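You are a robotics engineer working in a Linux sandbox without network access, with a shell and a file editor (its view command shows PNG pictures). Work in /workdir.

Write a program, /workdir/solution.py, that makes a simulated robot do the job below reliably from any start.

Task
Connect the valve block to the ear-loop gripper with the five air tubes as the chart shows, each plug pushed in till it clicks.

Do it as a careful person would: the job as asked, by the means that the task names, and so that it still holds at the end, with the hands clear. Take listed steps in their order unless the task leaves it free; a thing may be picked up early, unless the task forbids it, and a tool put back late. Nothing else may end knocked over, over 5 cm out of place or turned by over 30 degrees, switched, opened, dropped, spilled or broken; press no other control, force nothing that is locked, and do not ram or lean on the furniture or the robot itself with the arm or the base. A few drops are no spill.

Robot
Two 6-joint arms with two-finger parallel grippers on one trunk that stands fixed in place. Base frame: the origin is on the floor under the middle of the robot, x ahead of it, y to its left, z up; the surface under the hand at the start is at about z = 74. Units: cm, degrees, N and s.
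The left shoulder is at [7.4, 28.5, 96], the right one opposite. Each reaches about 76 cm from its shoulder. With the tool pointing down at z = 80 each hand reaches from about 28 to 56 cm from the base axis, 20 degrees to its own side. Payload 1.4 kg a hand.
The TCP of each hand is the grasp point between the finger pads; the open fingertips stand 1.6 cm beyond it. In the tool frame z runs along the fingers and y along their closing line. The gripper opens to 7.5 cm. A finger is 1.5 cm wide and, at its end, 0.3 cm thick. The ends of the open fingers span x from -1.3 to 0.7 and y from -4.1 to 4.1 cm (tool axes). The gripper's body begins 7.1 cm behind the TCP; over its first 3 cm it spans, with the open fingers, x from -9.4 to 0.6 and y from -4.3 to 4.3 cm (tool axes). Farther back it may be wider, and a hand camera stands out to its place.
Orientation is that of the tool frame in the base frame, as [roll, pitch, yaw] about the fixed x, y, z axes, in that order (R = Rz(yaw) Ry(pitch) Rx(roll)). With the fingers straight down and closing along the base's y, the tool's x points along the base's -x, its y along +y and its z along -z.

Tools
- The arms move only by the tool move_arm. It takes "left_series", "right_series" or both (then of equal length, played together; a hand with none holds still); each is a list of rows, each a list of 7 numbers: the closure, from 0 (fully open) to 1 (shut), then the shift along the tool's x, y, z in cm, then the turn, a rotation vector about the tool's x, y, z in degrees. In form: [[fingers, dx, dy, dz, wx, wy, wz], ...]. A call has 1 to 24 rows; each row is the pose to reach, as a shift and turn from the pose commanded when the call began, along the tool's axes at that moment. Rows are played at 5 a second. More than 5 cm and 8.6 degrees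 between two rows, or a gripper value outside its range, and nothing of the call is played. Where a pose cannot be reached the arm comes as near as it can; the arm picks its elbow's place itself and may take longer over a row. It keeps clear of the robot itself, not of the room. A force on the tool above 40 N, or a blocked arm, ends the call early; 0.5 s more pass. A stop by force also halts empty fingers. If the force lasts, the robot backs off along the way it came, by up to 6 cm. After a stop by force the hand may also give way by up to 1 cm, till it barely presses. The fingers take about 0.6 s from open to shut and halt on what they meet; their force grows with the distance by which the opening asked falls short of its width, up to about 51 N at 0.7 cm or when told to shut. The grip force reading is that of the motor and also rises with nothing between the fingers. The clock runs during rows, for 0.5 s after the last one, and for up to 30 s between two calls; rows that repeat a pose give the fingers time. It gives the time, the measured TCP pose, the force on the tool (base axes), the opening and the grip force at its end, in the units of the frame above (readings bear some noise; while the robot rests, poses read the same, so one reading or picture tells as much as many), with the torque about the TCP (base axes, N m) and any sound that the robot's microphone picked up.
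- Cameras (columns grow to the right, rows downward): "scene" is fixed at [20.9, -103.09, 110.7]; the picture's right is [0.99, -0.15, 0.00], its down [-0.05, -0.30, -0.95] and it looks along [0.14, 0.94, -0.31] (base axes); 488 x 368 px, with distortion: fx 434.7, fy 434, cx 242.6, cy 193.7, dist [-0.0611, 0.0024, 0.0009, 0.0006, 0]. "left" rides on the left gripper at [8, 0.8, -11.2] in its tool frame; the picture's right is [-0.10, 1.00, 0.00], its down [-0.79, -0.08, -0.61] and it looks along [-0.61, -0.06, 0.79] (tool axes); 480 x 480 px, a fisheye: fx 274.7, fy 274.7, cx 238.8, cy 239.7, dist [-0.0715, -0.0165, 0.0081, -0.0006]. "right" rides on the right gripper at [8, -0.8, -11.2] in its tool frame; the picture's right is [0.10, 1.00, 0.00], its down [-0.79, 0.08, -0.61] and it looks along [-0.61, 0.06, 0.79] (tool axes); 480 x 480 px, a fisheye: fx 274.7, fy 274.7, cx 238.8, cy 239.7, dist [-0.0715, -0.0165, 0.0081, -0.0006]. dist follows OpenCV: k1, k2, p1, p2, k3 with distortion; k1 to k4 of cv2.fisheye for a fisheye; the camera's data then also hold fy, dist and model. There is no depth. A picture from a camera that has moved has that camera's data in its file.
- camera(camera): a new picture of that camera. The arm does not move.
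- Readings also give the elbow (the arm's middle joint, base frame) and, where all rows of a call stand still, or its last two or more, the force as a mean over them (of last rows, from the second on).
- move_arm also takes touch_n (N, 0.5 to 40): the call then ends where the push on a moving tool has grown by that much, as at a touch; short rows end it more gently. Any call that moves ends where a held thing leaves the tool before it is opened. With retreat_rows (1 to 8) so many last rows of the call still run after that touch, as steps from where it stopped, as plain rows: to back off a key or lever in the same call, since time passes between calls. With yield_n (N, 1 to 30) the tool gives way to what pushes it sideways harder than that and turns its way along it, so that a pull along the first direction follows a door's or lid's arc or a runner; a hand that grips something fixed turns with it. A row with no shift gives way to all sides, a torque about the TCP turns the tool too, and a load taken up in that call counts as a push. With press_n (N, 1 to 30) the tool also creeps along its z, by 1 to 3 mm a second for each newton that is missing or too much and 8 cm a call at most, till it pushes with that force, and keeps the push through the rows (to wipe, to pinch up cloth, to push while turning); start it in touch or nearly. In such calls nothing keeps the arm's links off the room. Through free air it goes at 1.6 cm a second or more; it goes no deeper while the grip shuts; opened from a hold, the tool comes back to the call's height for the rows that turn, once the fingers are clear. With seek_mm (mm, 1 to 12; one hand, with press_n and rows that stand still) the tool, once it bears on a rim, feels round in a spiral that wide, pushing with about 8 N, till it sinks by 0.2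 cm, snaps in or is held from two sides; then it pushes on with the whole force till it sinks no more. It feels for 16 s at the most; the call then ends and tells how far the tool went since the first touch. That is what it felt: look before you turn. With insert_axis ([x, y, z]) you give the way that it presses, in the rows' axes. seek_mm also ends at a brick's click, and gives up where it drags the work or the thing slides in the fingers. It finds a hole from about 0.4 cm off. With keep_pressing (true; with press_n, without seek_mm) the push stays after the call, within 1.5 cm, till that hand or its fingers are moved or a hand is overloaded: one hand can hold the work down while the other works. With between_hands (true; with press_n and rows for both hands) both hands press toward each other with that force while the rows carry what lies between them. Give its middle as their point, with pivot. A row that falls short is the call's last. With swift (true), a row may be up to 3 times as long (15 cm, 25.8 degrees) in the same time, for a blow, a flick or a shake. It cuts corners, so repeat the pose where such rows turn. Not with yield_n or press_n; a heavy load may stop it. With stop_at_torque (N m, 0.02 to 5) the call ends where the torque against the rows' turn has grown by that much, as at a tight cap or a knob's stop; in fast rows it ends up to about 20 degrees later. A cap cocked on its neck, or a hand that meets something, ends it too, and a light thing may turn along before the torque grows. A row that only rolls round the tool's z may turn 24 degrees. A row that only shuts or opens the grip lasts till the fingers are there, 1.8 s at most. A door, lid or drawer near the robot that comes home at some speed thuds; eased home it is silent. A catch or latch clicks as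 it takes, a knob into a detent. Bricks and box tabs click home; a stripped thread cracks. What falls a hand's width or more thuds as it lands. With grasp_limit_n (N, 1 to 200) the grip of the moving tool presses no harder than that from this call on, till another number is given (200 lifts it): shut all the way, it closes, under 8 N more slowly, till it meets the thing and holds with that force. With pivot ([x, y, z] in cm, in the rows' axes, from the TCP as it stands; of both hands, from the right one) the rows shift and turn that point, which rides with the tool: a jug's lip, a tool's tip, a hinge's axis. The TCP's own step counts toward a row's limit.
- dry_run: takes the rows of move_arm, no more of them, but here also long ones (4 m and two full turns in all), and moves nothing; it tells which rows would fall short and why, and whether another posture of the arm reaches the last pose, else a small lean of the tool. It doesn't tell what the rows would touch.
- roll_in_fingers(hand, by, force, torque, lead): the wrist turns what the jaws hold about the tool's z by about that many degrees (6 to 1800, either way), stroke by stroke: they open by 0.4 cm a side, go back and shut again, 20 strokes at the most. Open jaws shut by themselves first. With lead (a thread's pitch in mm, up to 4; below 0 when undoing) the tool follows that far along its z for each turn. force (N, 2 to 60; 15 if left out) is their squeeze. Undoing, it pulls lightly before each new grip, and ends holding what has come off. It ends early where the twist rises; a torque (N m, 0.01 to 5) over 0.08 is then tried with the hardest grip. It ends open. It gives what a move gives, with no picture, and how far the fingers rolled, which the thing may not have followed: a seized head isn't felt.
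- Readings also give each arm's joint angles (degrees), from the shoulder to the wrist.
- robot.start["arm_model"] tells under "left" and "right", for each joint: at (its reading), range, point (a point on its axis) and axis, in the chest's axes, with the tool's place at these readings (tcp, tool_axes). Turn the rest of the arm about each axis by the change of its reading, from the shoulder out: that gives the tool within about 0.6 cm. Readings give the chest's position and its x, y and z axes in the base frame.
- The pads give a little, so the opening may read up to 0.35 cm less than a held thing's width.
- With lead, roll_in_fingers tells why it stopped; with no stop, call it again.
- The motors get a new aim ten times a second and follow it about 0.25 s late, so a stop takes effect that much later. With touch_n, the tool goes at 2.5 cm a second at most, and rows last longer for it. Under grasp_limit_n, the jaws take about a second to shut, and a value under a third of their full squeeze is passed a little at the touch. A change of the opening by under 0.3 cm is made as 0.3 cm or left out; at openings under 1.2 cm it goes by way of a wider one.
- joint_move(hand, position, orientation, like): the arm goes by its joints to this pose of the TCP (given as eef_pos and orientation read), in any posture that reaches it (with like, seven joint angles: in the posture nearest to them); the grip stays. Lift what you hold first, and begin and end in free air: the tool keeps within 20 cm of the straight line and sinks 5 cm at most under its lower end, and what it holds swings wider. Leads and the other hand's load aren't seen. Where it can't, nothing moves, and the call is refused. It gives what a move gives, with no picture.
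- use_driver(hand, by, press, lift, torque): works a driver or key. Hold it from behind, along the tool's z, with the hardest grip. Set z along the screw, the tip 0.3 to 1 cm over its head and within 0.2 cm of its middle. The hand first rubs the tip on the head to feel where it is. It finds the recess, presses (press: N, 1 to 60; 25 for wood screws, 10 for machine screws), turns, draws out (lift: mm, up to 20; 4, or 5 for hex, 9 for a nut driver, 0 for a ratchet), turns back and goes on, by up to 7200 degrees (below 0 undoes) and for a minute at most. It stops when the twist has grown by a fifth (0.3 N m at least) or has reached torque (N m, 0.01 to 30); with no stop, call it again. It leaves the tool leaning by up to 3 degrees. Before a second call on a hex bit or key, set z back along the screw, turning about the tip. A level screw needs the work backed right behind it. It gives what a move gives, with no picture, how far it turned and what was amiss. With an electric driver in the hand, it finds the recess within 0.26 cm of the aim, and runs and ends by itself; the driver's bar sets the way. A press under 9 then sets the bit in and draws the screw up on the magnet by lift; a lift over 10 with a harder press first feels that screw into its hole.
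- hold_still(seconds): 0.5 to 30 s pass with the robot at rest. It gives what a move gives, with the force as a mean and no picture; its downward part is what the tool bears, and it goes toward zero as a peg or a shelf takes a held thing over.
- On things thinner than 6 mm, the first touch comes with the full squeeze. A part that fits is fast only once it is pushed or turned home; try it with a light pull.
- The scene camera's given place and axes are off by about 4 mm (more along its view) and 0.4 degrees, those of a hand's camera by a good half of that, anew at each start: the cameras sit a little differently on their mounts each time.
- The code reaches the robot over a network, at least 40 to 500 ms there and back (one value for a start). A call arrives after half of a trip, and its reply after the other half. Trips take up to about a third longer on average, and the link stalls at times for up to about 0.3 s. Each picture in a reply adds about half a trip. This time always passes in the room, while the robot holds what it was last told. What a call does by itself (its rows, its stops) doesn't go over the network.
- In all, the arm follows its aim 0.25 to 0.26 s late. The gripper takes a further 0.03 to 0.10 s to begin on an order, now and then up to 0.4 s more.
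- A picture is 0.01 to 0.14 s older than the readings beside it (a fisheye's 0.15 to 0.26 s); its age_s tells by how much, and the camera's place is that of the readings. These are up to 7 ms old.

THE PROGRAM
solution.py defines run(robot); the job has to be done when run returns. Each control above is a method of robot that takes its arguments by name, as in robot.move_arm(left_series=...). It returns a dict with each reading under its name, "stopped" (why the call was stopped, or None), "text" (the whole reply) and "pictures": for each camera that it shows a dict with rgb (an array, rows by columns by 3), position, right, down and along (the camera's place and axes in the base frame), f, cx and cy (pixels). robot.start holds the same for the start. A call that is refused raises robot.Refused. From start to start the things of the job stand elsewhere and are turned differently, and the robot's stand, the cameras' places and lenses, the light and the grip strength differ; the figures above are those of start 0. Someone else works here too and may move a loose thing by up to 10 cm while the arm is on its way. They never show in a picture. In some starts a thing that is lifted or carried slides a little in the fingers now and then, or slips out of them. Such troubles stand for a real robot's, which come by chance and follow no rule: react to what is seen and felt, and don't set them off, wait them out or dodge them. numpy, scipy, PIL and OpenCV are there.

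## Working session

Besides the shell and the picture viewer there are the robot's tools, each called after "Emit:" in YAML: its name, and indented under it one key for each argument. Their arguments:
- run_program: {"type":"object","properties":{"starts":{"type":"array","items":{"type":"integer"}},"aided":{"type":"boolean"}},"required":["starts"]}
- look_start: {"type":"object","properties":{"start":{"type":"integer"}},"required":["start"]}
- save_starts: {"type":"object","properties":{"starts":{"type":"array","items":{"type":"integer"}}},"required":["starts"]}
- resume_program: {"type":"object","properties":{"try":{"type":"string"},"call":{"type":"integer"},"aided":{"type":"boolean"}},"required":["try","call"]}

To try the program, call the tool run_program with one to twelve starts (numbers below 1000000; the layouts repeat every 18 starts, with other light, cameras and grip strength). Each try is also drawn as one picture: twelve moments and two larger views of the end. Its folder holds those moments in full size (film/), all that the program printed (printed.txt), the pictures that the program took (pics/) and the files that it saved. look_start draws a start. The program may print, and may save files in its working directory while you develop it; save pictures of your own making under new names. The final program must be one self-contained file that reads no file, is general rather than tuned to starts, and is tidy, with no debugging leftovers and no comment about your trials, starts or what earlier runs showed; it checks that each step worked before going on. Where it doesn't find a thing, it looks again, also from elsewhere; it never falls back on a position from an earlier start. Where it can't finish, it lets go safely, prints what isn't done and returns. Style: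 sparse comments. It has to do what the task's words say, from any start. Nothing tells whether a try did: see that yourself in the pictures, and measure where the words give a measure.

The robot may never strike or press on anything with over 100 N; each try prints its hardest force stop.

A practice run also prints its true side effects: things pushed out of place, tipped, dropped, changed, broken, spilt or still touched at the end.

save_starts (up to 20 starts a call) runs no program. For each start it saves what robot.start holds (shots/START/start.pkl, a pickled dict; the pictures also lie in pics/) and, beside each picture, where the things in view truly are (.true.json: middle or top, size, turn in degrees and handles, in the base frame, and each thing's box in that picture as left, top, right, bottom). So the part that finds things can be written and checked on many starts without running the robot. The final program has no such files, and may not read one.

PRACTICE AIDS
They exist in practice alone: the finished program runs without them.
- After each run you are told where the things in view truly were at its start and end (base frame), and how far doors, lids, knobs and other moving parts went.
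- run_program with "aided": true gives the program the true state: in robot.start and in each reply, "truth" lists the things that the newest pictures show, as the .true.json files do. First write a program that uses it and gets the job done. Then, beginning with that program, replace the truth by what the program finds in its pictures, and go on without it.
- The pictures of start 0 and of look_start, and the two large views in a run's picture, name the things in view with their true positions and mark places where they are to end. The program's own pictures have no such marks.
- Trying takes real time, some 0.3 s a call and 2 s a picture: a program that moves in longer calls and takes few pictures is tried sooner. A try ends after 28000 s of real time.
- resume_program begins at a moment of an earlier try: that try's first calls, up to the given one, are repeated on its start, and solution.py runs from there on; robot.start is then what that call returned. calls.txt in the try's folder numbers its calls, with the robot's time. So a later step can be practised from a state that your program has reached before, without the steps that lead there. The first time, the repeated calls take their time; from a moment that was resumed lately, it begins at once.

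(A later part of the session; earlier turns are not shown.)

Emit:
run_program:
  starts: [300,301,302,303,304,305,306,307,308,309,310,311]

```text
start 300: the program ran to its end; ended at 668 s after 465 calls; force stops 0; side effects: none; picture: runs/034_start300/film.png
truly, at the start (base frame, cm): blue air tube middle [23.3, -4.8, 74.3]; blue plug middle [23.7, 24.0, 74.7], turned 0.0 degrees; blue plug middle [23.0, -33.5, 74.7], turned -1.0 degrees; red air tube middle [28.9, 5.4, 74.3]; red plug middle [27.5, 34.1, 74.7], turned 3.0 degrees; red plug middle [30.6, -23.4, 74.7], turned 3.0 degrees; yellow air tube middle [18.1, 1.9, 74.3]; yellow plug middle [19.5, 30.7, 74.7], turned -3.0 degrees; yellow plug middle [16.8, -26.8, 74.7], turned -3.0 degrees; green air tube middle [34.1, 1.5, 74.3]; green plug middle [31.7, 30.2, 74.7], turned 5.0 degrees; green plug middle [36.5, -27.2, 74.7], turned 5.0 degrees; black air tube middle [31.5, -12.2, 74.4]; black plug middle [22.5, 14.7, 74.7], turned 26.0 degrees; black plug middle [36.4, -40.5, 74.7], turned 9.0 degrees; tube chart middle [68.2, 0.1, 87.3], turned -100.0 degrees
truly, at the end (base frame, cm): blue air tube middle [41.6, 2.8, 80.0]; blue plug middle [44.5, 18.9, 78.7], turned 27.0 degrees; blue plug middle [44.5, -12.3, 78.7], turned 168.0 degrees; red air tube middle [40.2, 2.6, 79.1]; red plug middle [44.5, 14.7, 78.7], turned 29.0 degrees; red plug middle [44.5, -8.1, 78.9], turned 167.0 degrees; yellow air tube middle [52.0, -4.3, 81.7]; yellow plug middle [44.5, 10.5, 78.7], turned 28.0 degrees; yellow plug middle [44.5, -20.7, 78.7], turned -89.0 degrees; green air tube middle [43.2, -8.9, 81.3]; green plug middle [44.5, 6.3, 78.7], turned 30.0 degrees; green plug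 middle [44.5, -24.9, 78.7], turned -155.0 degrees; black air tube middle [43.1, -0.3, 80.1]; black plug middle [44.5, 2.1, 78.7], turned 38.0 degrees; black plug middle [44.5, -16.5, 78.7], turned 123.0 degrees; tube chart middle [68.2, 0.1, 87.3], turned -100.0 degrees
Trying again: the grip on the yellow plug reads 2.21 cm

start 301: the program ran to its end; ended at 543 s after 381 calls; force stops 0; side effects: none; picture: runs/034_start301/film.png
truly, at the start (base frame, cm): blue air tube middle [25.0, 6.5, 74.3]; blue plug middle [22.5, 35.1, 74.7], turned 4.0 degrees; blue plug middle [32.4, -20.6, 74.7], turned 33.0 degrees; red air tube middle [37.4, 3.7, 74.3]; red plug middle [38.1, 32.5, 74.7], turned -1.0 degrees; red plug middle [36.7, -25.1, 74.7], turned -1.0 degrees; yellow air tube middle [26.4, -5.2, 74.3]; yellow plug middle [25.7, 23.5, 74.7], turned 1.0 degrees; yellow plug middle [27.0, -34.0, 74.7], turned 2.0 degrees; green air tube middle [41.0, -6.2, 74.3]; green plug middle [39.3, 22.6, 74.7], turned 3.0 degrees; green plug middle [42.7, -34.9, 74.7], turned 3.0 degrees; black air tube middle [32.5, -4.2, 74.3]; black plug middle [30.3, 24.6, 74.7], turned 4.0 degrees; black plug middle [34.8, -32.9, 74.7], turned 3.0 degrees
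truly, at the end (base frame, cm): blue air tube middle [44.4, 3.9, 80.5]; blue plug middle [49.5, 18.9, 78.7], turned 29.0 degrees; blue plug middle [49.5, -12.3, 78.8], turned 151.0 degrees; red air tube middle [47.9, -1.3, 80.7]; red plug middle [49.5, 14.7, 78.7], turned 32.0 degrees; red plug middle [49.5, -8.1, 78.7], turned -177.0 degrees; yellow air tube middle [45.6, -5.4, 80.0]; yellow plug middle [49.5, 10.5, 78.7], turned 30.0 degrees; yellow plug middle [49.5, -20.7, 78.7], turned 164.0 degrees; green air tube middle [47.4, -10.3, 83.3]; green plug middle [49.5, 6.3, 78.7], turned 30.0 degrees; green plug middle [49.5, -24.9, 78.8], turned 161.0 degrees; black air tube middle [47.4, -10.8, 80.3]; black plug middle [49.5, 2.1, 78.7], turned 29.0 degrees; black plug middle [49.5, -16.5, 78.7], turned -178.0 degrees
Trying again: the fingers missed the red tube

start 302: the program ran to its end; ended at 451 s after 349 calls; force stops 0; side effects: none; picture: runs/034_start302/film.png
truly, at the start (base frame, cm): blue air tube middle [40.6, 8.7, 74.3]; blue plug middle [40.0, 36.4, 74.7], turned 12.0 degrees; blue plug middle [34.1, -18.3, 74.7], turned -3.0 degrees; red air tube middle [34.3, -4.6, 74.5]; red plug middle [37.4, 22.9, 74.7], turned -18.0 degrees; red plug middle [37.2, -32.6, 74.7], turned 0.0 degrees; yellow air tube middle [23.3, -2.4, 74.3]; yellow plug middle [24.3, 26.4, 74.7], turned -2.0 degrees; yellow plug middle [22.3, -31.2, 74.7], turned -2.0 degrees; green air tube middle [37.1, 5.0, 74.3]; green plug middle [32.4, 33.2, 74.7], turned 6.0 degrees; green plug middle [41.8, -23.2, 74.7], turned 9.0 degrees; black air tube middle [31.9, -3.4, 74.3]; black plug middle [31.4, 25.3, 74.7], turned 1.0 degrees; black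 plug middle [32.5, -32.2, 74.7], turned 1.0 degrees; tube chart middle [71.9, 6.5, 87.3], turned -80.0 degrees
truly, at the end (base frame, cm): blue air tube middle [48.1, 3.7, 82.8]; blue plug middle [49.5, 18.9, 78.7], turned 29.0 degrees; blue plug middle [49.5, -12.3, 78.7], turned 143.0 degrees; red air tube middle [48.2, -1.2, 80.2]; red plug middle [49.5, 14.7, 78.7], turned 35.0 degrees; red plug middle [49.5, -8.1, 78.7], turned 118.0 degrees; yellow air tube middle [47.5, -4.3, 81.0]; yellow plug middle [49.5, 10.5, 78.7], turned 30.0 degrees; yellow plug middle [49.5, -20.7, 78.7], turned 180.0 degrees; green air tube middle [48.1, -9.7, 83.5]; green plug middle [49.5, 6.3, 78.7], turned 27.0 degrees; green plug middle [49.5, -24.9, 78.7], turned 59.0 degrees; black air tube middle [54.3, -12.3, 82.8]; black plug middle [49.5, 2.1, 78.7], turned 29.0 degrees; black plug middle [49.5, -16.5, 78.7], turned 180.0 degrees; tube chart middle [71.9, 6.5, 87.3], turned -80.0 degrees

start 303: the program ran to its end; ended at 535 s after 367 calls; force stops 0; side effects: none; picture: runs/034_start303/film.png
truly, at the start (base frame, cm): blue air tube middle [34.4, -20.6, 74.3]; blue plug middle [32.7, 8.1, 74.7], turned 3.0 degrees; blue plug middle [36.1, -49.4, 74.7], turned 3.0 degrees; red air tube middle [45.9, -6.9, 74.5]; red plug middle [47.8, 21.6, 74.7], turned 2.0 degrees; red plug middle [40.3, -35.0, 74.7], turned 167.0 degrees; yellow air tube middle [29.4, -13.5, 74.3]; yellow plug middle [29.8, 15.3, 74.7], turned -1.0 degrees; yellow plug middle [29.1, -42.3, 74.7], turned -1.0 degrees; green air tube middle [49.0, -13.2, 74.4]; green plug middle [43.9, 14.5, 74.7], turned 22.0 degrees; green plug middle [50.0, -41.8, 74.7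], turned 6.0 degrees; black air tube middle [43.4, -19.4, 74.3]; black plug middle [37.8, 8.5, 74.7], turned 10.0 degrees; black plug middle [48.0, -47.5, 74.7], turned 2.0 degrees
truly, at the end (base frame, cm): blue air tube middle [49.1, -6.9, 79.7]; blue plug middle [54.5, 8.9, 78.7], turned 34.0 degrees; blue plug middle [54.5, -22.3, 78.7], turned 121.0 degrees; red air tube middle [51.2, -8.5, 79.9]; red plug middle [54.5, 4.7, 78.7], turned 30.0 degrees; red plug middle [54.5, -18.1, 78.7], turned 118.0 degrees; yellow air tube middle [49.2, -14.2, 79.6]; yellow plug middle [54.5, 0.5, 78.7], turned 27.0 degrees; yellow plug middle [54.5, -30.7, 78.7], turned 122.0 degrees; green air tube middle [51.1, -18.0, 80.3]; green plug middle [54.5, -3.7, 78.7], turned 28.0 degrees; green plug middle [54.5, -34.9, 78.7], turned -28.0 degrees; black air tube middle [48.4, -11.8, 81.7]; black plug middle [54.5, -7.9, 78.7], turned 28.0 degrees; black plug middle [54.5, -26.5, 78.7], turned 2.0 degrees

start 304: the program ran to its end; ended at 527 s after 374 calls; force stops 0; side effects: none; picture: runs/034_start304/film.png
truly, at the start (base frame, cm): blue air tube middle [23.6, -10.7, 74.4]; blue plug middle [24.3, 17.7, 74.7], turned 6.0 degrees; blue plug middle [20.7, -38.7, 74.7], turned 9.0 degrees; red air tube middle [31.5, -20.0, 74.3]; red plug middle [31.5, 8.8, 74.7], turned 0.0 degrees; red plug middle [31.5, -48.8, 74.7], turned 0.0 degrees; yellow air tube middle [24.0, -28.1, 74.3]; yellow plug middle [19.3, 0.1, 74.7], turned 3.0 degrees; yellow plug middle [29.3, -56.2, 74.7], turned 2.0 degrees; green air tube middle [38.2, -12.2, 74.3]; green plug middle [38.3, 16.6, 74.7], turned 0.0 degrees; green plug middle [38.2, -41.0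, 74.7], turned 0.0 degrees; black air tube middle [26.5, -21.4, 74.4]; black plug middle [26.9, 7.3, 74.7], turned -1.0 degrees; black plug middle [25.3, -49.9, 74.7], turned 8.0 degrees; tube chart middle [65.6, -16.3, 87.3], turned -88.0 degrees
truly, at the end (base frame, cm): blue air tube middle [40.3, -11.6, 80.0]; blue plug middle [44.5, 3.9, 78.7], turned 13.0 degrees; blue plug middle [44.5, -27.3, 78.7], turned -179.0 degrees; red air tube middle [43.1, -16.5, 80.1]; red plug middle [44.5, -0.3, 78.8], turned 29.0 degrees; red plug middle [44.5, -23.1, 78.7], turned 120.0 degrees; yellow air tube middle [40.3, -19.9, 80.6]; yellow plug middle [44.5, -4.5, 78.7], turned 31.0 degrees; yellow plug middle [44.5, -35.7, 78.7], turned -150.0 degrees; green air tube middle [41.7, -23.8, 81.3]; green plug middle [44.5, -8.7, 78.7], turned 32.0 degrees; green plug middle [44.5, -39.9, 78.9], turned -146.0 degrees; black air tube middle [47.8, -22.0, 83.2]; black plug middle [44.5, -12.9, 78.7], turned 84.0 degrees; black plug middle [44.5, -31.5, 78.7], turned 179.0 degrees; tube chart middle [65.6, -16.3, 87.3], turned -88.0 degrees

start 305: the program ran to its end; ended at 521 s after 382 calls; force stops 0; side effects: none; picture: runs/034_start305/film.png
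truly, at the start (base frame, cm): blue air tube middle [33.0, -9.5, 74.3]; blue plug middle [35.5, 19.2, 74.7], turned -5.0 degrees; blue plug middle [30.2, -38.2, 74.7], turned -5.0 degrees; red air tube middle [38.9, 7.9, 74.3]; red plug middle [39.0, 36.7, 74.7], turned 0.0 degrees; red plug middle [37.8, -20.8, 74.7], turned -6.0 degrees; yellow air tube middle [32.6, -12.7, 74.4]; yellow plug middle [29.8, 14.9, 74.7], turned -14.0 degrees; yellow plug middle [36.1, -40.6, 74.7], turned 0.0 degrees; green air tube middle [47.6, -8.1, 74.3]; green plug middle [47.4, 20.7, 74.7], turned 0.0 degrees; green plug middle [47.8, -36.9, 74.7], turned 0.0 degrees; black air tube middle [40.2, 0.9, 74.3]; black plug middle [40.8, 29.7, 74.7], turned -1.0 degrees; black plug middle [39.6, -27.9, 74.7], turned -3.0 degrees
truly, at the end (base frame, cm): blue air tube middle [51.1, 2.4, 79.8]; blue plug middle [54.5, 18.9, 78.7], turned 30.0 degrees; blue plug middle [54.5, -12.3, 78.7], turned 150.0 degrees; red air tube middle [48.8, 4.3, 81.1]; red plug middle [54.5, 14.7, 78.7], turned 31.0 degrees; red plug middle [54.5, -8.1, 78.7], turned 151.0 degrees; yellow air tube middle [54.8, -7.2, 82.6]; yellow plug middle [54.5, 10.5, 78.7], turned 30.0 degrees; yellow plug middle [54.5, -20.7, 78.7], turned 161.0 degrees; green air tube middle [53.2, -9.8, 81.2]; green plug middle [54.5, 6.3, 78.7], turned 38.0 degrees; green plug middle [54.5, -24.9, 78.7], turned -179.0 degrees; black air tube middle [56.1, -8.8, 82.8]; black plug middle [54.5, 2.1, 78.7], turned 30.0 degrees; black plug middle [54.5, -16.5, 78.7], turned -60.0 degrees
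Trying again: the fingers missed the red tube

start 306: the program ran to its end; ended at 822 s after 512 calls; force stops 1, the hardest at 40 N; side effects: none; picture: runs/034_start306/film.png
truly, at the start (base frame, cm): blue air tube middle [29.8, -10.8, 74.3]; blue plug middle [31.1, 17.9, 74.7], turned -3.0 degrees; blue plug middle [28.6, -39.6, 74.7], turned -4.0 degrees; red air tube middle [37.6, -7.2, 74.3]; red plug middle [40.7, 21.5, 74.7], turned -6.0 degrees; red plug middle [34.6, -35.8, 74.7], turned -6.0 degrees; yellow air tube middle [26.9, -24.8, 74.3]; yellow plug middle [24.7, 3.9, 74.7], turned 5.0 degrees; yellow plug middle [29.2, -53.5, 74.7], turned 4.0 degrees; green air tube middle [40.6, -19.3, 74.3]; green plug middle [42.0, 9.4, 74.7], turned -9.0 degrees; green plug middle [41.0, -48.1, 74.7], turned 1.0 degrees; black air tube middle [39.1, -25.7, 74.3]; black plug middle [39.6, 3.1, 74.7], turned -4.0 degrees; black plug middle [39.3, -54.5, 74.7], turned 0.0 degrees
truly, at the end (base frame, cm): blue air tube middle [44.0, -11.7, 80.8]; blue plug middle [49.5, 3.9, 78.7], turned 28.0 degrees; blue plug middle [49.5, -27.3, 78.7], turned 177.0 degrees; red air tube middle [45.5, -12.9, 79.8]; red plug middle [49.5, -0.3, 78.7], turned 29.0 degrees; red plug middle [49.5, -23.1, 78.8], turned -179.0 degrees; yellow air tube middle [46.8, -20.8, 82.4]; yellow plug middle [49.5, -4.5, 78.7], turned 31.0 degrees; yellow plug middle [49.5, -35.7, 78.7], turned 59.0 degrees; green air tube middle [50.6, -25.1, 83.8]; green plug middle [49.5, -8.7, 78.7], turned 34.0 degrees; green plug middle [49.5, -39.9, 78.7], turned 178.0 degrees; black air tube middle [55.3, -24.0, 81.0]; black plug middle [49.5, -12.9, 78.7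], turned 29.0 degrees; black plug middle [49.5, -31.5, 78.7], turned 178.0 degrees
Trying again: the fingers missed the red tube
Trying again: a move was stopped: stopped in row 2 (right hand): the force on the tool passed its limit at 40 N (the readings are from after the stop); the commanded pose is now the measured one

start 307: the program ran to its end; ended at 592 s after 452 calls; force stops 0; side effects: none; picture: runs/034_start307/film.png
truly, at the start (base frame, cm): blue air tube middle [24.0, -15.1, 74.3]; blue plug middle [23.8, 13.7, 74.7], turned 0.0 degrees; blue plug middle [24.2, -43.9, 74.7], turned 0.0 degrees; red air tube middle [31.8, -13.1, 74.4]; red plug middle [32.1, 15.6, 74.7], turned 0.0 degrees; red plug middle [28.7, -41.6, 74.7], turned -17.0 degrees; yellow air tube middle [26.8, -4.8, 74.3]; yellow plug middle [24.1, 23.9, 74.7], turned 5.0 degrees; yellow plug middle [29.5, -33.5, 74.7], turned 5.0 degrees; green air tube middle [36.8, -5.7, 74.3]; green plug middle [39.4, 23.0, 74.7], turned -5.0 degrees; green plug middle [34.2, -34.4, 74.7], turned -5.0 degrees; black air tube middle [30.2, -20.3, 74.3]; black plug middle [28.9, 8.3, 74.7], turned 5.0 degrees; black plug middle [33.2, -48.8, 74.7], turned 4.0 degrees; tube chart middle [67.8, -6.3, 87.3], turned -94.0 degrees
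truly, at the end (base frame, cm): blue air tube middle [41.0, -6.1, 80.6]; blue plug middle [44.5, 8.9, 78.7], turned 30.0 degrees; blue plug middle [44.5, -22.3, 78.7], turned 152.0 degrees; red air tube middle [42.7, -12.8, 79.9]; red plug middle [44.5, 4.7, 78.7], turned 28.0 degrees; red plug middle [44.5, -18.1, 78.9], turned 125.0 degrees; yellow air tube middle [43.6, -16.2, 81.7]; yellow plug middle [44.5, 0.5, 78.7], turned 29.0 degrees; yellow plug middle [44.5, -30.7, 78.7], turned -152.0 degrees; green air tube middle [41.9, -18.3, 80.9]; green plug middle [44.5, -3.7, 78.7], turned 29.0 degrees; green plug middle [44.5, -34.9, 78.7], turned -160.0 degrees; black air tube middle [41.1, -19.5, 79.2]; black plug middle [44.5, -7.9, 78.7], turned 31.0 degrees; black plug middle [44.5, -26.5, 78.7], turned -155.0 degrees
Trying again: the fingers do not get round the black plug

start 308: the program ran to its end; ended at 507 s after 314 calls; force stops 0; side effects: none; picture: runs/034_start308/film.png
truly, at the start (base frame, cm): blue air tube middle [34.8, -15.1, 74.3]; blue plug middle [33.5, 13.7, 74.7], turned 3.0 degrees; blue plug middle [36.1, -43.9, 74.7], turned 3.0 degrees; red air tube middle [42.9, 1.6, 74.3]; red plug middle [43.4, 30.4, 74.7], turned -2.0 degrees; red plug middle [42.1, -27.1, 74.7], turned -8.0 degrees; yellow air tube middle [31.5, -5.1, 74.3]; yellow plug middle [32.1, 23.7, 74.7], turned -1.0 degrees; yellow plug middle [30.9, -33.9, 74.7], turned -1.0 degrees; green air tube middle [45.8, -7.7, 74.3]; green plug middle [45.9, 21.1, 74.7], turned 0.0 degrees; green plug middle [45.7, -36.5, 74.7], turned 0.0 degrees; black air tube middle [40.3, -11.4, 74.3]; black plug middle [39.9, 17.4, 74.7], turned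 1.0 degrees; black plug middle [41.0, -40.2, 74.7], turned 2.0 degrees
truly, at the end (base frame, cm): blue air tube middle [51.3, -1.4, 80.5]; blue plug middle [54.5, 13.9, 78.7], turned 31.0 degrees; blue plug middle [54.5, -17.3, 78.7], turned 147.0 degrees; red air tube middle [52.3, -5.1, 80.9]; red plug middle [54.5, 9.7, 78.7], turned 30.0 degrees; red plug middle [54.5, -13.1, 78.7], turned -179.0 degrees; yellow air tube middle [51.4, -10.0, 80.5]; yellow plug middle [54.5, 5.5, 78.7], turned 27.0 degrees; yellow plug middle [54.5, -25.7, 78.7], turned 179.0 degrees; green air tube middle [55.0, -14.7, 83.8]; green plug middle [54.5, 1.3, 78.7], turned 30.0 degrees; green plug middle [54.5, -29.9, 78.7], turned -180.0 degrees; black air tube middle [63.5, -14.7, 85.1]; black plug middle [54.5, -2.9, 78.7], turned 27.0 degrees; black plug middle [54.6, -21.5, 78.7], turned -179.0 degrees

start 309: the program ran to its end; ended at 1119 s after 780 calls; force stops 0; side effects: none; picture: runs/034_start309/film.png
truly, at the start (base frame, cm): blue air tube middle [34.3, -1.8, 74.3]; blue plug middle [34.1, 27.0, 74.7], turned 0.0 degrees; blue plug middle [34.6, -30.6, 74.7], turned 0.0 degrees; red air tube middle [41.8, -9.9, 74.3]; red plug middle [40.7, 18.8, 74.7], turned 6.0 degrees; red plug middle [41.5, -38.8, 74.7], turned -1.0 degrees; yellow air tube middle [29.3, -0.7, 74.3]; yellow plug middle [29.3, 28.1, 74.7], turned 0.0 degrees; yellow plug middle [29.2, -29.5, 74.7], turned 0.0 degrees; green air tube middle [43.5, -2.6, 74.3]; green plug middle [42.1, 26.2, 74.7], turned -1.0 degrees; green plug middle [44.4, -31.4, 74.7], turned 0.0 degrees; black air tube middle [40.9, 3.8, 74.3]; black plug middle [43.3, 32.5, 74.7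], turned -3.0 degrees; black plug middle [38.6, -24.9, 74.7], turned -5.0 degrees
truly, at the end (base frame, cm): blue air tube middle [50.6, -3.6, 79.8]; blue plug middle [54.5, 13.9, 78.7], turned 29.0 degrees; blue plug middle [54.5, -17.3, 78.7], turned 152.0 degrees; red air tube middle [53.0, -5.9, 80.5]; red plug middle [54.5, 9.7, 78.7], turned 28.0 degrees; red plug middle [54.5, -13.1, 78.8], turned 131.0 degrees; yellow air tube middle [54.4, -15.0, 82.1]; yellow plug middle [54.5, 5.5, 78.7], turned 28.0 degrees; yellow plug middle [54.5, -25.7, 78.7], turned 92.0 degrees; green air tube middle [55.7, -13.4, 82.6]; green plug middle [54.5, 1.3, 78.7], turned 2.0 degrees; green plug middle [54.5, -29.9, 78.7], turned -150.0 degrees; black air tube middle [51.1, -9.9, 79.9]; black plug middle [54.5, -2.9, 78.7], turned 28.0 degrees; black plug middle [54.5, -21.5, 78.7], turned -88.0 degrees
Trying again: the yellow plug sits badly in the fingers
Trying again: the yellow plug does not find its port
Trying again: the yellow plug does not find its port
Trying again: the yellow plug does not find its port
Trying again: the yellow plug does not find its port

start 310: the program ran to its end; ended at 568 s after 433 calls; force stops 0; side effects: none; picture: runs/034_start310/film.png
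truly, at the start (base frame, cm): blue air tube middle [29.8, -19.8, 74.3]; blue plug middle [28.1, 8.9, 74.7], turned 3.0 degrees; blue plug middle [31.6, -48.5, 74.7], turned 3.0 degrees; red air tube middle [34.9, -7.1, 74.3]; red plug middle [35.0, 21.7, 74.7], turned 0.0 degrees; red plug middle [34.7, -35.9, 74.7], turned 0.0 degrees; yellow air tube middle [24.3, -16.9, 74.3]; yellow plug middle [22.5, 11.8, 74.7], turned 3.0 degrees; yellow plug middle [26.0, -45.7, 74.7], turned 3.0 degrees; green air tube middle [43.0, -11.4, 74.3]; green plug middle [44.3, 17.3, 74.7], turned -2.0 degrees; green plug middle [41.8, -40.2, 74.7], turned -2.0 degrees; black air tube middle [32.1, -13.4, 74.3]; black plug middle [31.2, 15.4, 74.7], turned 2.0 degrees; black plug middle [33.0, -42.1, 74.7], turned 2.0 degrees
truly, at the end (base frame, cm): blue air tube middle [49.1, -3.3, 81.7]; blue plug middle [49.5, 8.9, 78.7], turned 29.0 degrees; blue plug middle [49.5, -22.3, 78.7], turned -120.0 degrees; red air tube middle [47.0, -12.0, 79.6]; red plug middle [49.5, 4.7, 78.7], turned 28.0 degrees; red plug middle [49.5, -18.1, 78.7], turned -166.0 degrees; yellow air tube middle [44.9, -15.5, 80.4]; yellow plug middle [49.5, 0.5, 78.7], turned 29.0 degrees; yellow plug middle [49.5, -30.7, 78.7], turned 149.0 degrees; green air tube middle [47.4, -19.4, 81.2]; green plug middle [49.5, -3.7, 78.7], turned 29.0 degrees; green plug middle [49.5, -34.9, 78.7], turned -162.0 degrees; black air tube middle [46.6, -19.6, 80.8]; black plug middle [49.5, -7.9, 78.7], turned 26.0 degrees; black plug middle [49.5, -26.5, 78.7], turned -176.0 degrees; tube chart middle [73.2, -22.4, 87.3], turned -97.0 degrees

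start 311: the program ran to its end; ended at 530 s after 368 calls; force stops 0; side effects: none; picture: runs/034_start311/film.png
truly, at the start (base frame, cm): blue air tube middle [30.0, 7.5, 74.3]; blue plug middle [32.6, 36.2, 74.7], turned -5.0 degrees; blue plug middle [27.4, -21.2, 74.7], turned -5.0 degrees; red air tube middle [36.7, -6.9, 74.3]; red plug middle [37.0, 21.9, 74.7], turned -1.0 degrees; red plug middle [36.4, -35.7, 74.7], turned -1.0 degrees; yellow air tube middle [25.5, -7.1, 74.3]; yellow plug middle [25.4, 21.6, 74.7], turned 0.0 degrees; yellow plug middle [25.6, -36.0, 74.7], turned 0.0 degrees; green air tube middle [43.1, -3.1, 74.3]; green plug middle [45.6, 25.6, 74.7], turned -4.0 degrees; green plug middle [40.8, -31.6, 74.7], turned 1.0 degrees; black air tube middle [42.4, 4.1, 74.4]; black plug middle [41.8, 32.9, 74.7], turned 0.0 degrees; black plug middle [43.3, -24.5, 74.7], turned 9.0 degrees
truly, at the end (base frame, cm): blue air tube middle [47.2, 2.7, 80.5]; blue plug middle [49.5, 18.9, 78.7], turned 30.0 degrees; blue plug middle [49.5, -12.3, 78.7], turned -178.0 degrees; red air tube middle [44.6, 3.0, 79.7]; red plug middle [49.5, 14.7, 78.7], turned 27.0 degrees; red plug middle [49.5, -8.1, 78.7], turned 154.0 degrees; yellow air tube middle [48.1, -5.3, 81.6]; yellow plug middle [49.5, 10.5, 78.7], turned 31.0 degrees; yellow plug middle [49.5, -20.7, 78.7], turned 179.0 degrees; green air tube middle [47.6, -8.6, 81.6]; green plug middle [49.5, 6.3, 78.7], turned 31.0 degrees; green plug middle [49.5, -24.9, 78.7], turned -152.0 degrees; black air tube middle [50.1, -6.3, 79.9]; black plug middle [49.5, 2.1, 78.7], turned 31.0 degrees; black plug middle [49.5, -16.5, 78.7], turned -30.0 degrees
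Trying again: the fingers do not get round the black plug
```

```bash
cd /workdir && ls runs/034_start300 && head -30 runs/034_start300/calls.txt && for s in 300 301 302 303 304 305 306 307 308 309 310 311; do echo $s $(grep -ci click runs/034_start$s/calls.txt); done
```

```text
calls.txt
film
film.png
pics
printed.txt
solution.py
1 1.9 s move_arm
2 2.0 s camera
3 2.7 s camera
4 4.7 s move_arm
5 4.8 s camera
6 5.2 s camera
7 7.2 s move_arm
8 7.3 s camera
9 7.7 s camera
10 9.9 s move_arm
11 10.1 s camera
12 10.4 s camera
13 10.7 s camera
14 11.0 s camera
15 12.7 s move_arm
16 12.9 s camera
17 13.5 s camera
18 16.4 s move_arm
19 16.5 s camera
20 19.0 s move_arm
21 21.3 s move_arm
22 23.0 s move_arm
23 24.4 s move_arm
24 26.3 s move_arm
25 26.4 s camera
26 27.1 s camera
27 30.1 s move_arm
28 30.3 s camera
29 32.4 s move_arm
30 32.6 s camera
300 0
301 0
302 0
303 0
304 0
305 0
306 0
307 0
308 0
309 0
310 0
311 0
```

```bash
cd /workdir && cat src/e_job.py | sed -n 520,870p
```

```text
        for limit, outwards in self.leashes[plug.colour]:
            cost += 10 * np.maximum(0, (grid - limit) @ outwards + 3)
        places, cost = grid[::6, ::6].reshape(-1, 3), cost[::6, ::6].ravel()
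        # A bent tube turns its plug back to where it pointed, so that heading should be in reach there too.
        for headings, count in (([plug.heading], 60), ([], 300)):
            for k in np.argsort(cost)[:count]:
                spot, *sprung = (Plug(plug.colour, np.r_[places[k, :2], LYING], heading, 1, None)
                                 for heading in [90 * arm.sign] + headings)
                if self.feasible(arm, spot, Grasp(), 2.5) and self.feasible(carrier, spot, grasp) \
                        and all(any(self.feasible(arm, other, Grasp(swing), 1.5) for swing in (0, 9, -9, 17, -17))
                                for other in sprung):
                    return spot
        return None

    def lay_down(self, arm):
        """Lay the held plug on a free spot, for this arm to take, or else back where it was."""
        carrier, plug, grasp = self.holding
        straight = grasp._replace(swing=180 * round(grasp.swing / 180))
        for tries_left in (2, 1, 0):
            spot = tries_left and self.free_spot(arm, plug, carrier, straight)
            pose = self.grasp_pose(spot, straight) if spot else self.grasp_pose(plug, grasp)
            print("   lay", pose.p, bool(spot))  #D
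            try:
                self.travel({carrier: self.hover(pose)})
                break
            except Trouble:
                if not spot:
                    raise
                short = (self.hover(pose).p - carrier.tool().p) * [1, 1, 0]
                self.leashes[plug.colour].append((spot.p - short, unit(short)))
        self.play({carrier: carrier.lead([carrier.need(pose.moved(UP * h)) for h in (1.3, 0)])}, 0.5)
        self.release(carrier)
        self.laid.add((plug.colour, arm))
        self.go(carrier, pose.moved(1.5 * UP), self.hover(pose))

    # ---- plugging in

    def stem_tip(self, arm, view, colour):
        """Where the held plug's stem ends, in the tool frame; None where the plug does not show in the fingers."""
        shift = view.front_shift(colour, view.tool.at(HELD), view.tool.R @ AXIS, view.tool.R[:, 1], held=True)
        print("   held", shift, round(float(DBG.front), 2))  #D
        if shift is None:
            return None
        if not -0.5 < shift[0] < (0.6 if self.rounds[colour, arm] < 3 else 0.9):
            raise Trouble(f"the {colour} plug sits badly in the fingers")
        return HELD + AXIS * (shift[0] + STEM_TIP)

    def enter(self, arm, port, stem, tilt, expected):
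        """Feel for the port's mouth with the stem's tip. How deep the plug sits in the fingers does not show."""
        self.retaken[port.colour, arm] = 2
        way = arm.run_up(port.pose(stem, [0, 0, 0], tilt), 2.4 * UP)
        trail, lead = arm.trail(way), 0.1
        places = np.arange(-1.2, 1.25, 0.05)
        odds = 1 / (1 + ((places - expected) / 0.2) ** 2)
        for _ in range(10):
            place = places[np.convolve(odds, np.hanning(11), "same").argmax()]
            self.play({arm: arm.glide(port.pose(stem, [place - lead, 0, 0.8], tilt), way, trail)}, 0.7)
            self.check_grip()
            if port.measure(stem)[2] < 0.15:
                trail = trail - way / 3
                continue
            trail = arm.aim - arm.q
            aims = arm.glide(port.pose(stem, [place - lead, 0, -0.35], tilt), way, trail)
            self.play({arm: aims + [aims[-1] + arm.pressing(force) for force in (0, 1.5, 3, 5, 7)]}, 0.7)
            print("   aim", round(place, 2), round(lead, 2))  #D
            self.check_grip()
            tip = port.measure(stem)
            if tip[2] < -0.3:
                return tip
            # A tip that misses slides a little way on; one that has sunk a little is on the mouth's chamfer.
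            near = np.exp(-(np.hypot(places - tip[0] + 0.1, tip[1]) / 0.35) ** 4)
            odds *= 0.4 + near if tip[2] < -0.11 else 1.05 - near
            lead = np.clip(lead + 0.5 * (tip[0] - 0.15 - place), -0.3, 0.5)
            self.play({arm: [aims[-1]]}, 0.7)
        raise Trouble(f"the {port.colour} plug does not find its port")

    @property
    def clicked(self):
        return self.link.clicks > 0

    def push(self, arm, pose):
        """Press harder and harder till the plug clicks, and then pull lightly."""
        home, limit = arm.need(pose) + arm.sag, arm.strongest_push()
        aims = [home]
        with suppress(Stop):
            for force in [*range(15, limit - 1, 5), limit]:
                self.play({arm: aims + [home + arm.pressing(force)]}, 0.5, 2)
                aims = []
                print("   push", force, "of", limit, arm.tool().p - arm.tool(home).p)  #D
                if self.clicked:
                    break
        clicked = self.clicked
        self.play({arm: [home - arm.pressing(2.5 * clicked)]}, 0.8, 1)
        if self.clicked and not clicked:
            self.push(arm, pose)

    def seat(self, arm, port, stem, tilts, enough, needed):
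        """Push the plug home, or deep enough, and return its depth. One that is askew jams till it is tilted back."""
        for tilt in tilts:
            pose = port.pose(port.point(-0.45 * UP), -UP * (0.45 + STEM + port.offset(stem)[2]), tilt)
            if arm.reach(pose) is not None:
                print("   seat", tilt)  #D
                self.push(arm, pose)
                if port.measure(stem)[2] < -enough or self.clicked:
                    break
        if port.offset(stem)[2] > -needed and not self.clicked:
            raise Trouble(f"the {port.colour} plug jams in its port")
        return -port.offset(stem)[2]

    def regrip(self, arm, port, depth):
        """Take a plug that stands in its port higher up and more steeply, which gives more force.

        Returns the tool's tilt and the stem's tip in the tool frame.
        """
        edge = np.array([0.1, 0, 1.6])
        for tilt in (60, 52, 44, TILT):
            grip = UP * (STEM - depth + 0.85 + 0.6 * np.cos(np.radians(tilt)))
            if all(arm.reach(port.pose(edge, grip + UP * z, tilt), 3) is not None for z in (-0.6, 5)):
                break
        print("   regrip", tilt, depth)  #D
        self.release(arm)
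        self.go(arm, port.pose(edge, grip + UP, tilt))
        way = arm.run_up(port.pose(edge, grip, tilt), 2.0 * UP)
        trail = arm.trail(way)
        port.measure(edge)
        for _ in range(3):
            self.play({arm: arm.glide(port.pose(edge, grip, tilt), way, trail)}, 0.7)
            trail, miss = arm.aim - arm.q, np.abs(port.measure(edge) - grip).max()
            if miss < 0.3:
                break
            if miss > 1.3:
                raise Trouble(f"the fingers do not get round the {port.colour} plug in its port")
        in_front = port.frame.at(port.place + [-12, 0, LYING - BLOCK_TOP])
        self.holding = arm, Plug(port.colour, in_front, 90 * arm.sign, 1, None), Grasp()
        self.grip(arm, 0)
        self.check_grip()
        port.measure(edge)
        return tilt, port.point(-depth * UP)

    def withdraw(self, arm):
        """Lift the hand, with more and more force as long as something holds it back."""
        low = arm.tool()
        raised = next((q for q in (arm.reach(low.moved(UP * h)) for h in (3.5, 2.5, 2)) if q is not None), arm.q)
        with suppress(Stop):
            for force in (0, 4, 8, 12, 16):
                self.play({arm: [raised + arm.sag - arm.pressing(force)]}, 0.5, 1)
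                print("   pull", force, arm.tool().p - low.p)  #D
                if arm.tool().p[2] > low.p[2] + 1.6:
                    break
        self.play({arm: [raised + arm.sag]}, 0.5, 1)

    def sweep(self, arm, port, stem, tilt, side):
        """Rake a tube that lies at the port off the block's top, with the held plug's stem."""
        way = ([0.9, 0.6, 2.5], [1.0, 0.6, -0.1], [-2, 0.7, -0.1], [-4.5, 1.5, -0.1], [-6, 2.5, -1.2], [-6, 2.5, 4],
               [-1, 0, 4])
        self.follow({arm: [arm.need(port.pose(stem, np.multiply(p, [1, side, 1]), tilt)) for p in way]}, 0.3)
        port.measure(stem)

    def rises(self, arm, colours):
        """How far these plugs stand above their seats. A tube in the line of sight reads too high, so look again."""
        here, rises = arm.tool(), dict.fromkeys(colours, np.nan)
        for aside in (0, 4, -4):
            if aside and arm.reach(here.moved([0, aside, 1])) is not None:
                self.go(arm, here.moved([0, aside, 1]))
            view = arm.look()
            pose = arm.block.locate(view, arm.block.pose)
            if pose:
                rises = {colour: np.fmin(rise, arm.block.rise(view, pose, colour)) for colour, rise in rises.items()}
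                print("   rises", {c: round(float(r), 2) for c, r in rises.items()}, [DBG.truth(c, view.tool.p)[5:] for c in rises])  #D
                if all(rise < PLAY for rise in rises.values()):
                    break
        return rises

    def let_go(self, arm, port):
        self.release(arm)
        self.go(arm, *(arm.tool().moved(port.frame.R @ way) for way in ([-2.5, 0, 1], [-6, 0, 8])))

    def settle(self, arm, port):
        """See whether the plug in this port is home. One that stays high has a tube under it, which is raked away."""
        for side in (1, -1, 0):
            rise = np.nan_to_num(self.rises(arm, [port.colour])[port.colour], nan=0 if self.clicked else 0.4)
            if self.clicked and (rise < PLAY or not side):
                break
            port.measure(HELD)
            tilt, stem = self.regrip(arm, port, STEM - rise)
            if not side:
                raise Trouble(f"the {port.colour} plug does not go home")
            self.withdraw(arm)
            self.link.clicks = int(port.measure(stem)[2] < 0)
            if not self.clicked:
                self.sweep(arm, port, stem, tilt, side * arm.sign)
                self.enter(arm, port, stem, tilt, 0)
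            self.seat(arm, port, stem, tilt + SWAYS, STEM + 1, 0.9)
            self.let_go(arm, port)
        self.seated.add((port.colour, arm.side))
        self.link.clicks = 0

    def insert(self, arm, colour, expected):
        port, view = Port(arm, colour), arm.look()
        stem = self.stem_tip(arm, view, colour)
        if stem is None or view.holds_another():
            raise Trouble(f"the fingers do not hold just the {colour} plug")
        self.travel({arm: port.pose(stem, [-1, 0, 5])})
        self.check_grip()
        port.measure(stem)
        if (again := self.stem_tip(arm, port.view, colour)) is not None:
            stem = again
        misfit = self.enter(arm, port, stem, TILT, expected + np.median(arm.misfits))[0] - expected
        side = 1 if misfit < np.median(arm.misfits) else -1
        print("   misfit", round(misfit, 2), "expected", round(expected, 2), "usual", np.median(arm.misfits).round(2))  #D
        arm.misfits.append(misfit)
        depth = self.seat(arm, port, stem, TILT + side * np.array([0, 7, -7]), 0.82, 0.65)
        if not self.clicked:
            tilt, stem = self.regrip(arm, port, depth)
            self.seat(arm, port, stem, tilt + side * SWAYS, 1.12, 0.9)
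        self.let_go(arm, port)
        self.settle(arm, port)

    # ---- the whole job

    def connect(self, colour, arm, plug):
        """Plug in this end of the tube, or take a step that makes that possible."""
        pair = colour, arm
        if (plug is None or plug.score < 0.6) and self.retaken[pair] > 0 and not self.seen_empty(*pair):
            return self.take_up(*pair)
        detour = 1 + 0.7 * self.detours[pair] - 2 * self.failures[colour]
        choice = plug and self.failures[colour] < 2 and self.approach(arm, plug, detour)
        if not choice:
            self.failures[colour] = 0
            if not self.pull_out(colour, arm, plug):
                self.missed.clear()
                self.rounds[pair] += 2
                raise Trouble(f"no hand gets at the {colour} plug for the {arm.block.kind} block")
            return None
        carrier, grasp, tube = choice
        if tube and self.tidied[colour] < 2 and self.make_room(plug, *tube):
            return None
        self.tidied[colour] = 0
        expected = self.pick(carrier, plug, grasp)
        self.failures[colour] = 0
        self.detours[pair] = 0 if grasp.suits_port else self.detours[pair] + 1
        return self.insert(arm, colour, expected) if grasp.suits_port else self.lay_down(arm)

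    def seen_empty(self, colour, arm):
        return any(arm.block.is_empty(view, colour) for view in self.views[self.arms.index(arm)::2])

    def take_up(self, colour, arm):
        """Go on with a plug that was left standing in its port."""
        self.retaken[colour, arm] -= 1
        port = Port(arm, colour)
        self.travel({arm: port.pose(HELD, [-6, 0, 9])})
        self.settle(arm, port)

    def recover(self, arm):
        """Back off from where a step failed, and put down what is still held."""
        for a in self.arms:
            if a.tool().p[2] < BLOCK_TOP + 6:
                with suppress(Trouble):
                    self.withdraw(a)
        for _ in range(2):
            if self.holding and self.holding[0].width > 0.1:
                with suppress(Trouble):
                    self.lay_down(arm)
        if self.holding:
            with suppress(Trouble):
                self.release(self.holding[0])

    def rest(self):
        """Take the hands clear. A tube that is caught behind the fingers drops out when they open all the way."""
        for _ in range(3):
            for arm in self.busy:
                with suppress(Trouble):
                    self.travel({arm: self.perch(arm, -5, -4, -8)})
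                with suppress(Trouble):
                    self.grip(arm, 7.5)
            for arm in self.arms:
                arm.open_to(NARROW)
            with suppress(Trouble):
                self.travel({arm: self.perch(arm) for arm in self.arms})
            self.busy = [arm for arm in self.arms if np.linalg.norm(arm.tool().p - self.perch(arm).p) > 1.5]
            if not self.busy:
                break
            print("   held back", [a.side for a in self.busy])  #D
            self.recover(self.busy[0])

    def check(self):
        """Look whether a plug has come out again."""
        self.rest()
        self.views = [arm.look() for arm in self.arms]
        self.seated -= {(colour, arm.side) for arm in self.arms for colour in COLOURS if self.seen_empty(colour, arm)}

    def inspect(self, arm):
        """Look along the block for plugs that have crept up since they were pushed in."""
        self.travel({arm: Port(arm, arm.block.order()[2]).pose(HELD, [-6, 0, 10])})
        for colour, rise in self.rises(arm, [colour for colour, side in self.seated if side == arm.side]).items():
            if rise > PLAY:
                self.seated.discard((colour, arm.side))
                self.link.clicks = 1
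                self.take_up(colour, arm)

    def attempt(self, colour, arm):
        self.link.clicks = 0
        self.rounds[colour, arm] += 1
        try:
            self.rest()
            plug = self.find(colour, arm)
            DBG.task(self, arm, plug, colour)  #D
            first = self.to_move_first(colour, arm, plug)
            if first:
                self.rounds[colour, arm] -= 1
                colour, arm = first[0].colour, first[1]
                self.stage(*first)
            else:
                self.connect(colour, arm, plug)
        except Trouble as trouble:
            print("Trying again:", trouble)
            self.failures[colour] += 1
            self.recover(arm)
        if self.link.clicks < 0:
            before = len(self.seated)
            self.check()
            if len(self.seated) == before:
                self.seated -= {(colour, other.side) for other in self.arms}

    def work(self):
        self.prepare()
        for patience in (12, 20, 28):
            while pair := next((pair for pair in self.missing() if self.rounds[pair] < patience), None):
                if sum(self.rounds.values()) > DBG.rounds: return self.check()  #D
                self.attempt(*pair)
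            for arm in self.arms if patience == 12 else ():
                try:
                    self.inspect(arm)
                except Trouble:
                    self.recover(arm)
            self.check()
            if not self.missing():
                break


def run(robot):
    job = Job(robot)
    DBG.begin(job)  #D
    try:
        job.work()
    except Trouble as trouble:
        print("Stopped:", trouble)
    finally:  #D
        DBG.end(job)  #D
    for colour, arm in job.missing():
        print(f"Not done: the {colour} tube at the {arm.block.kind} block")
```

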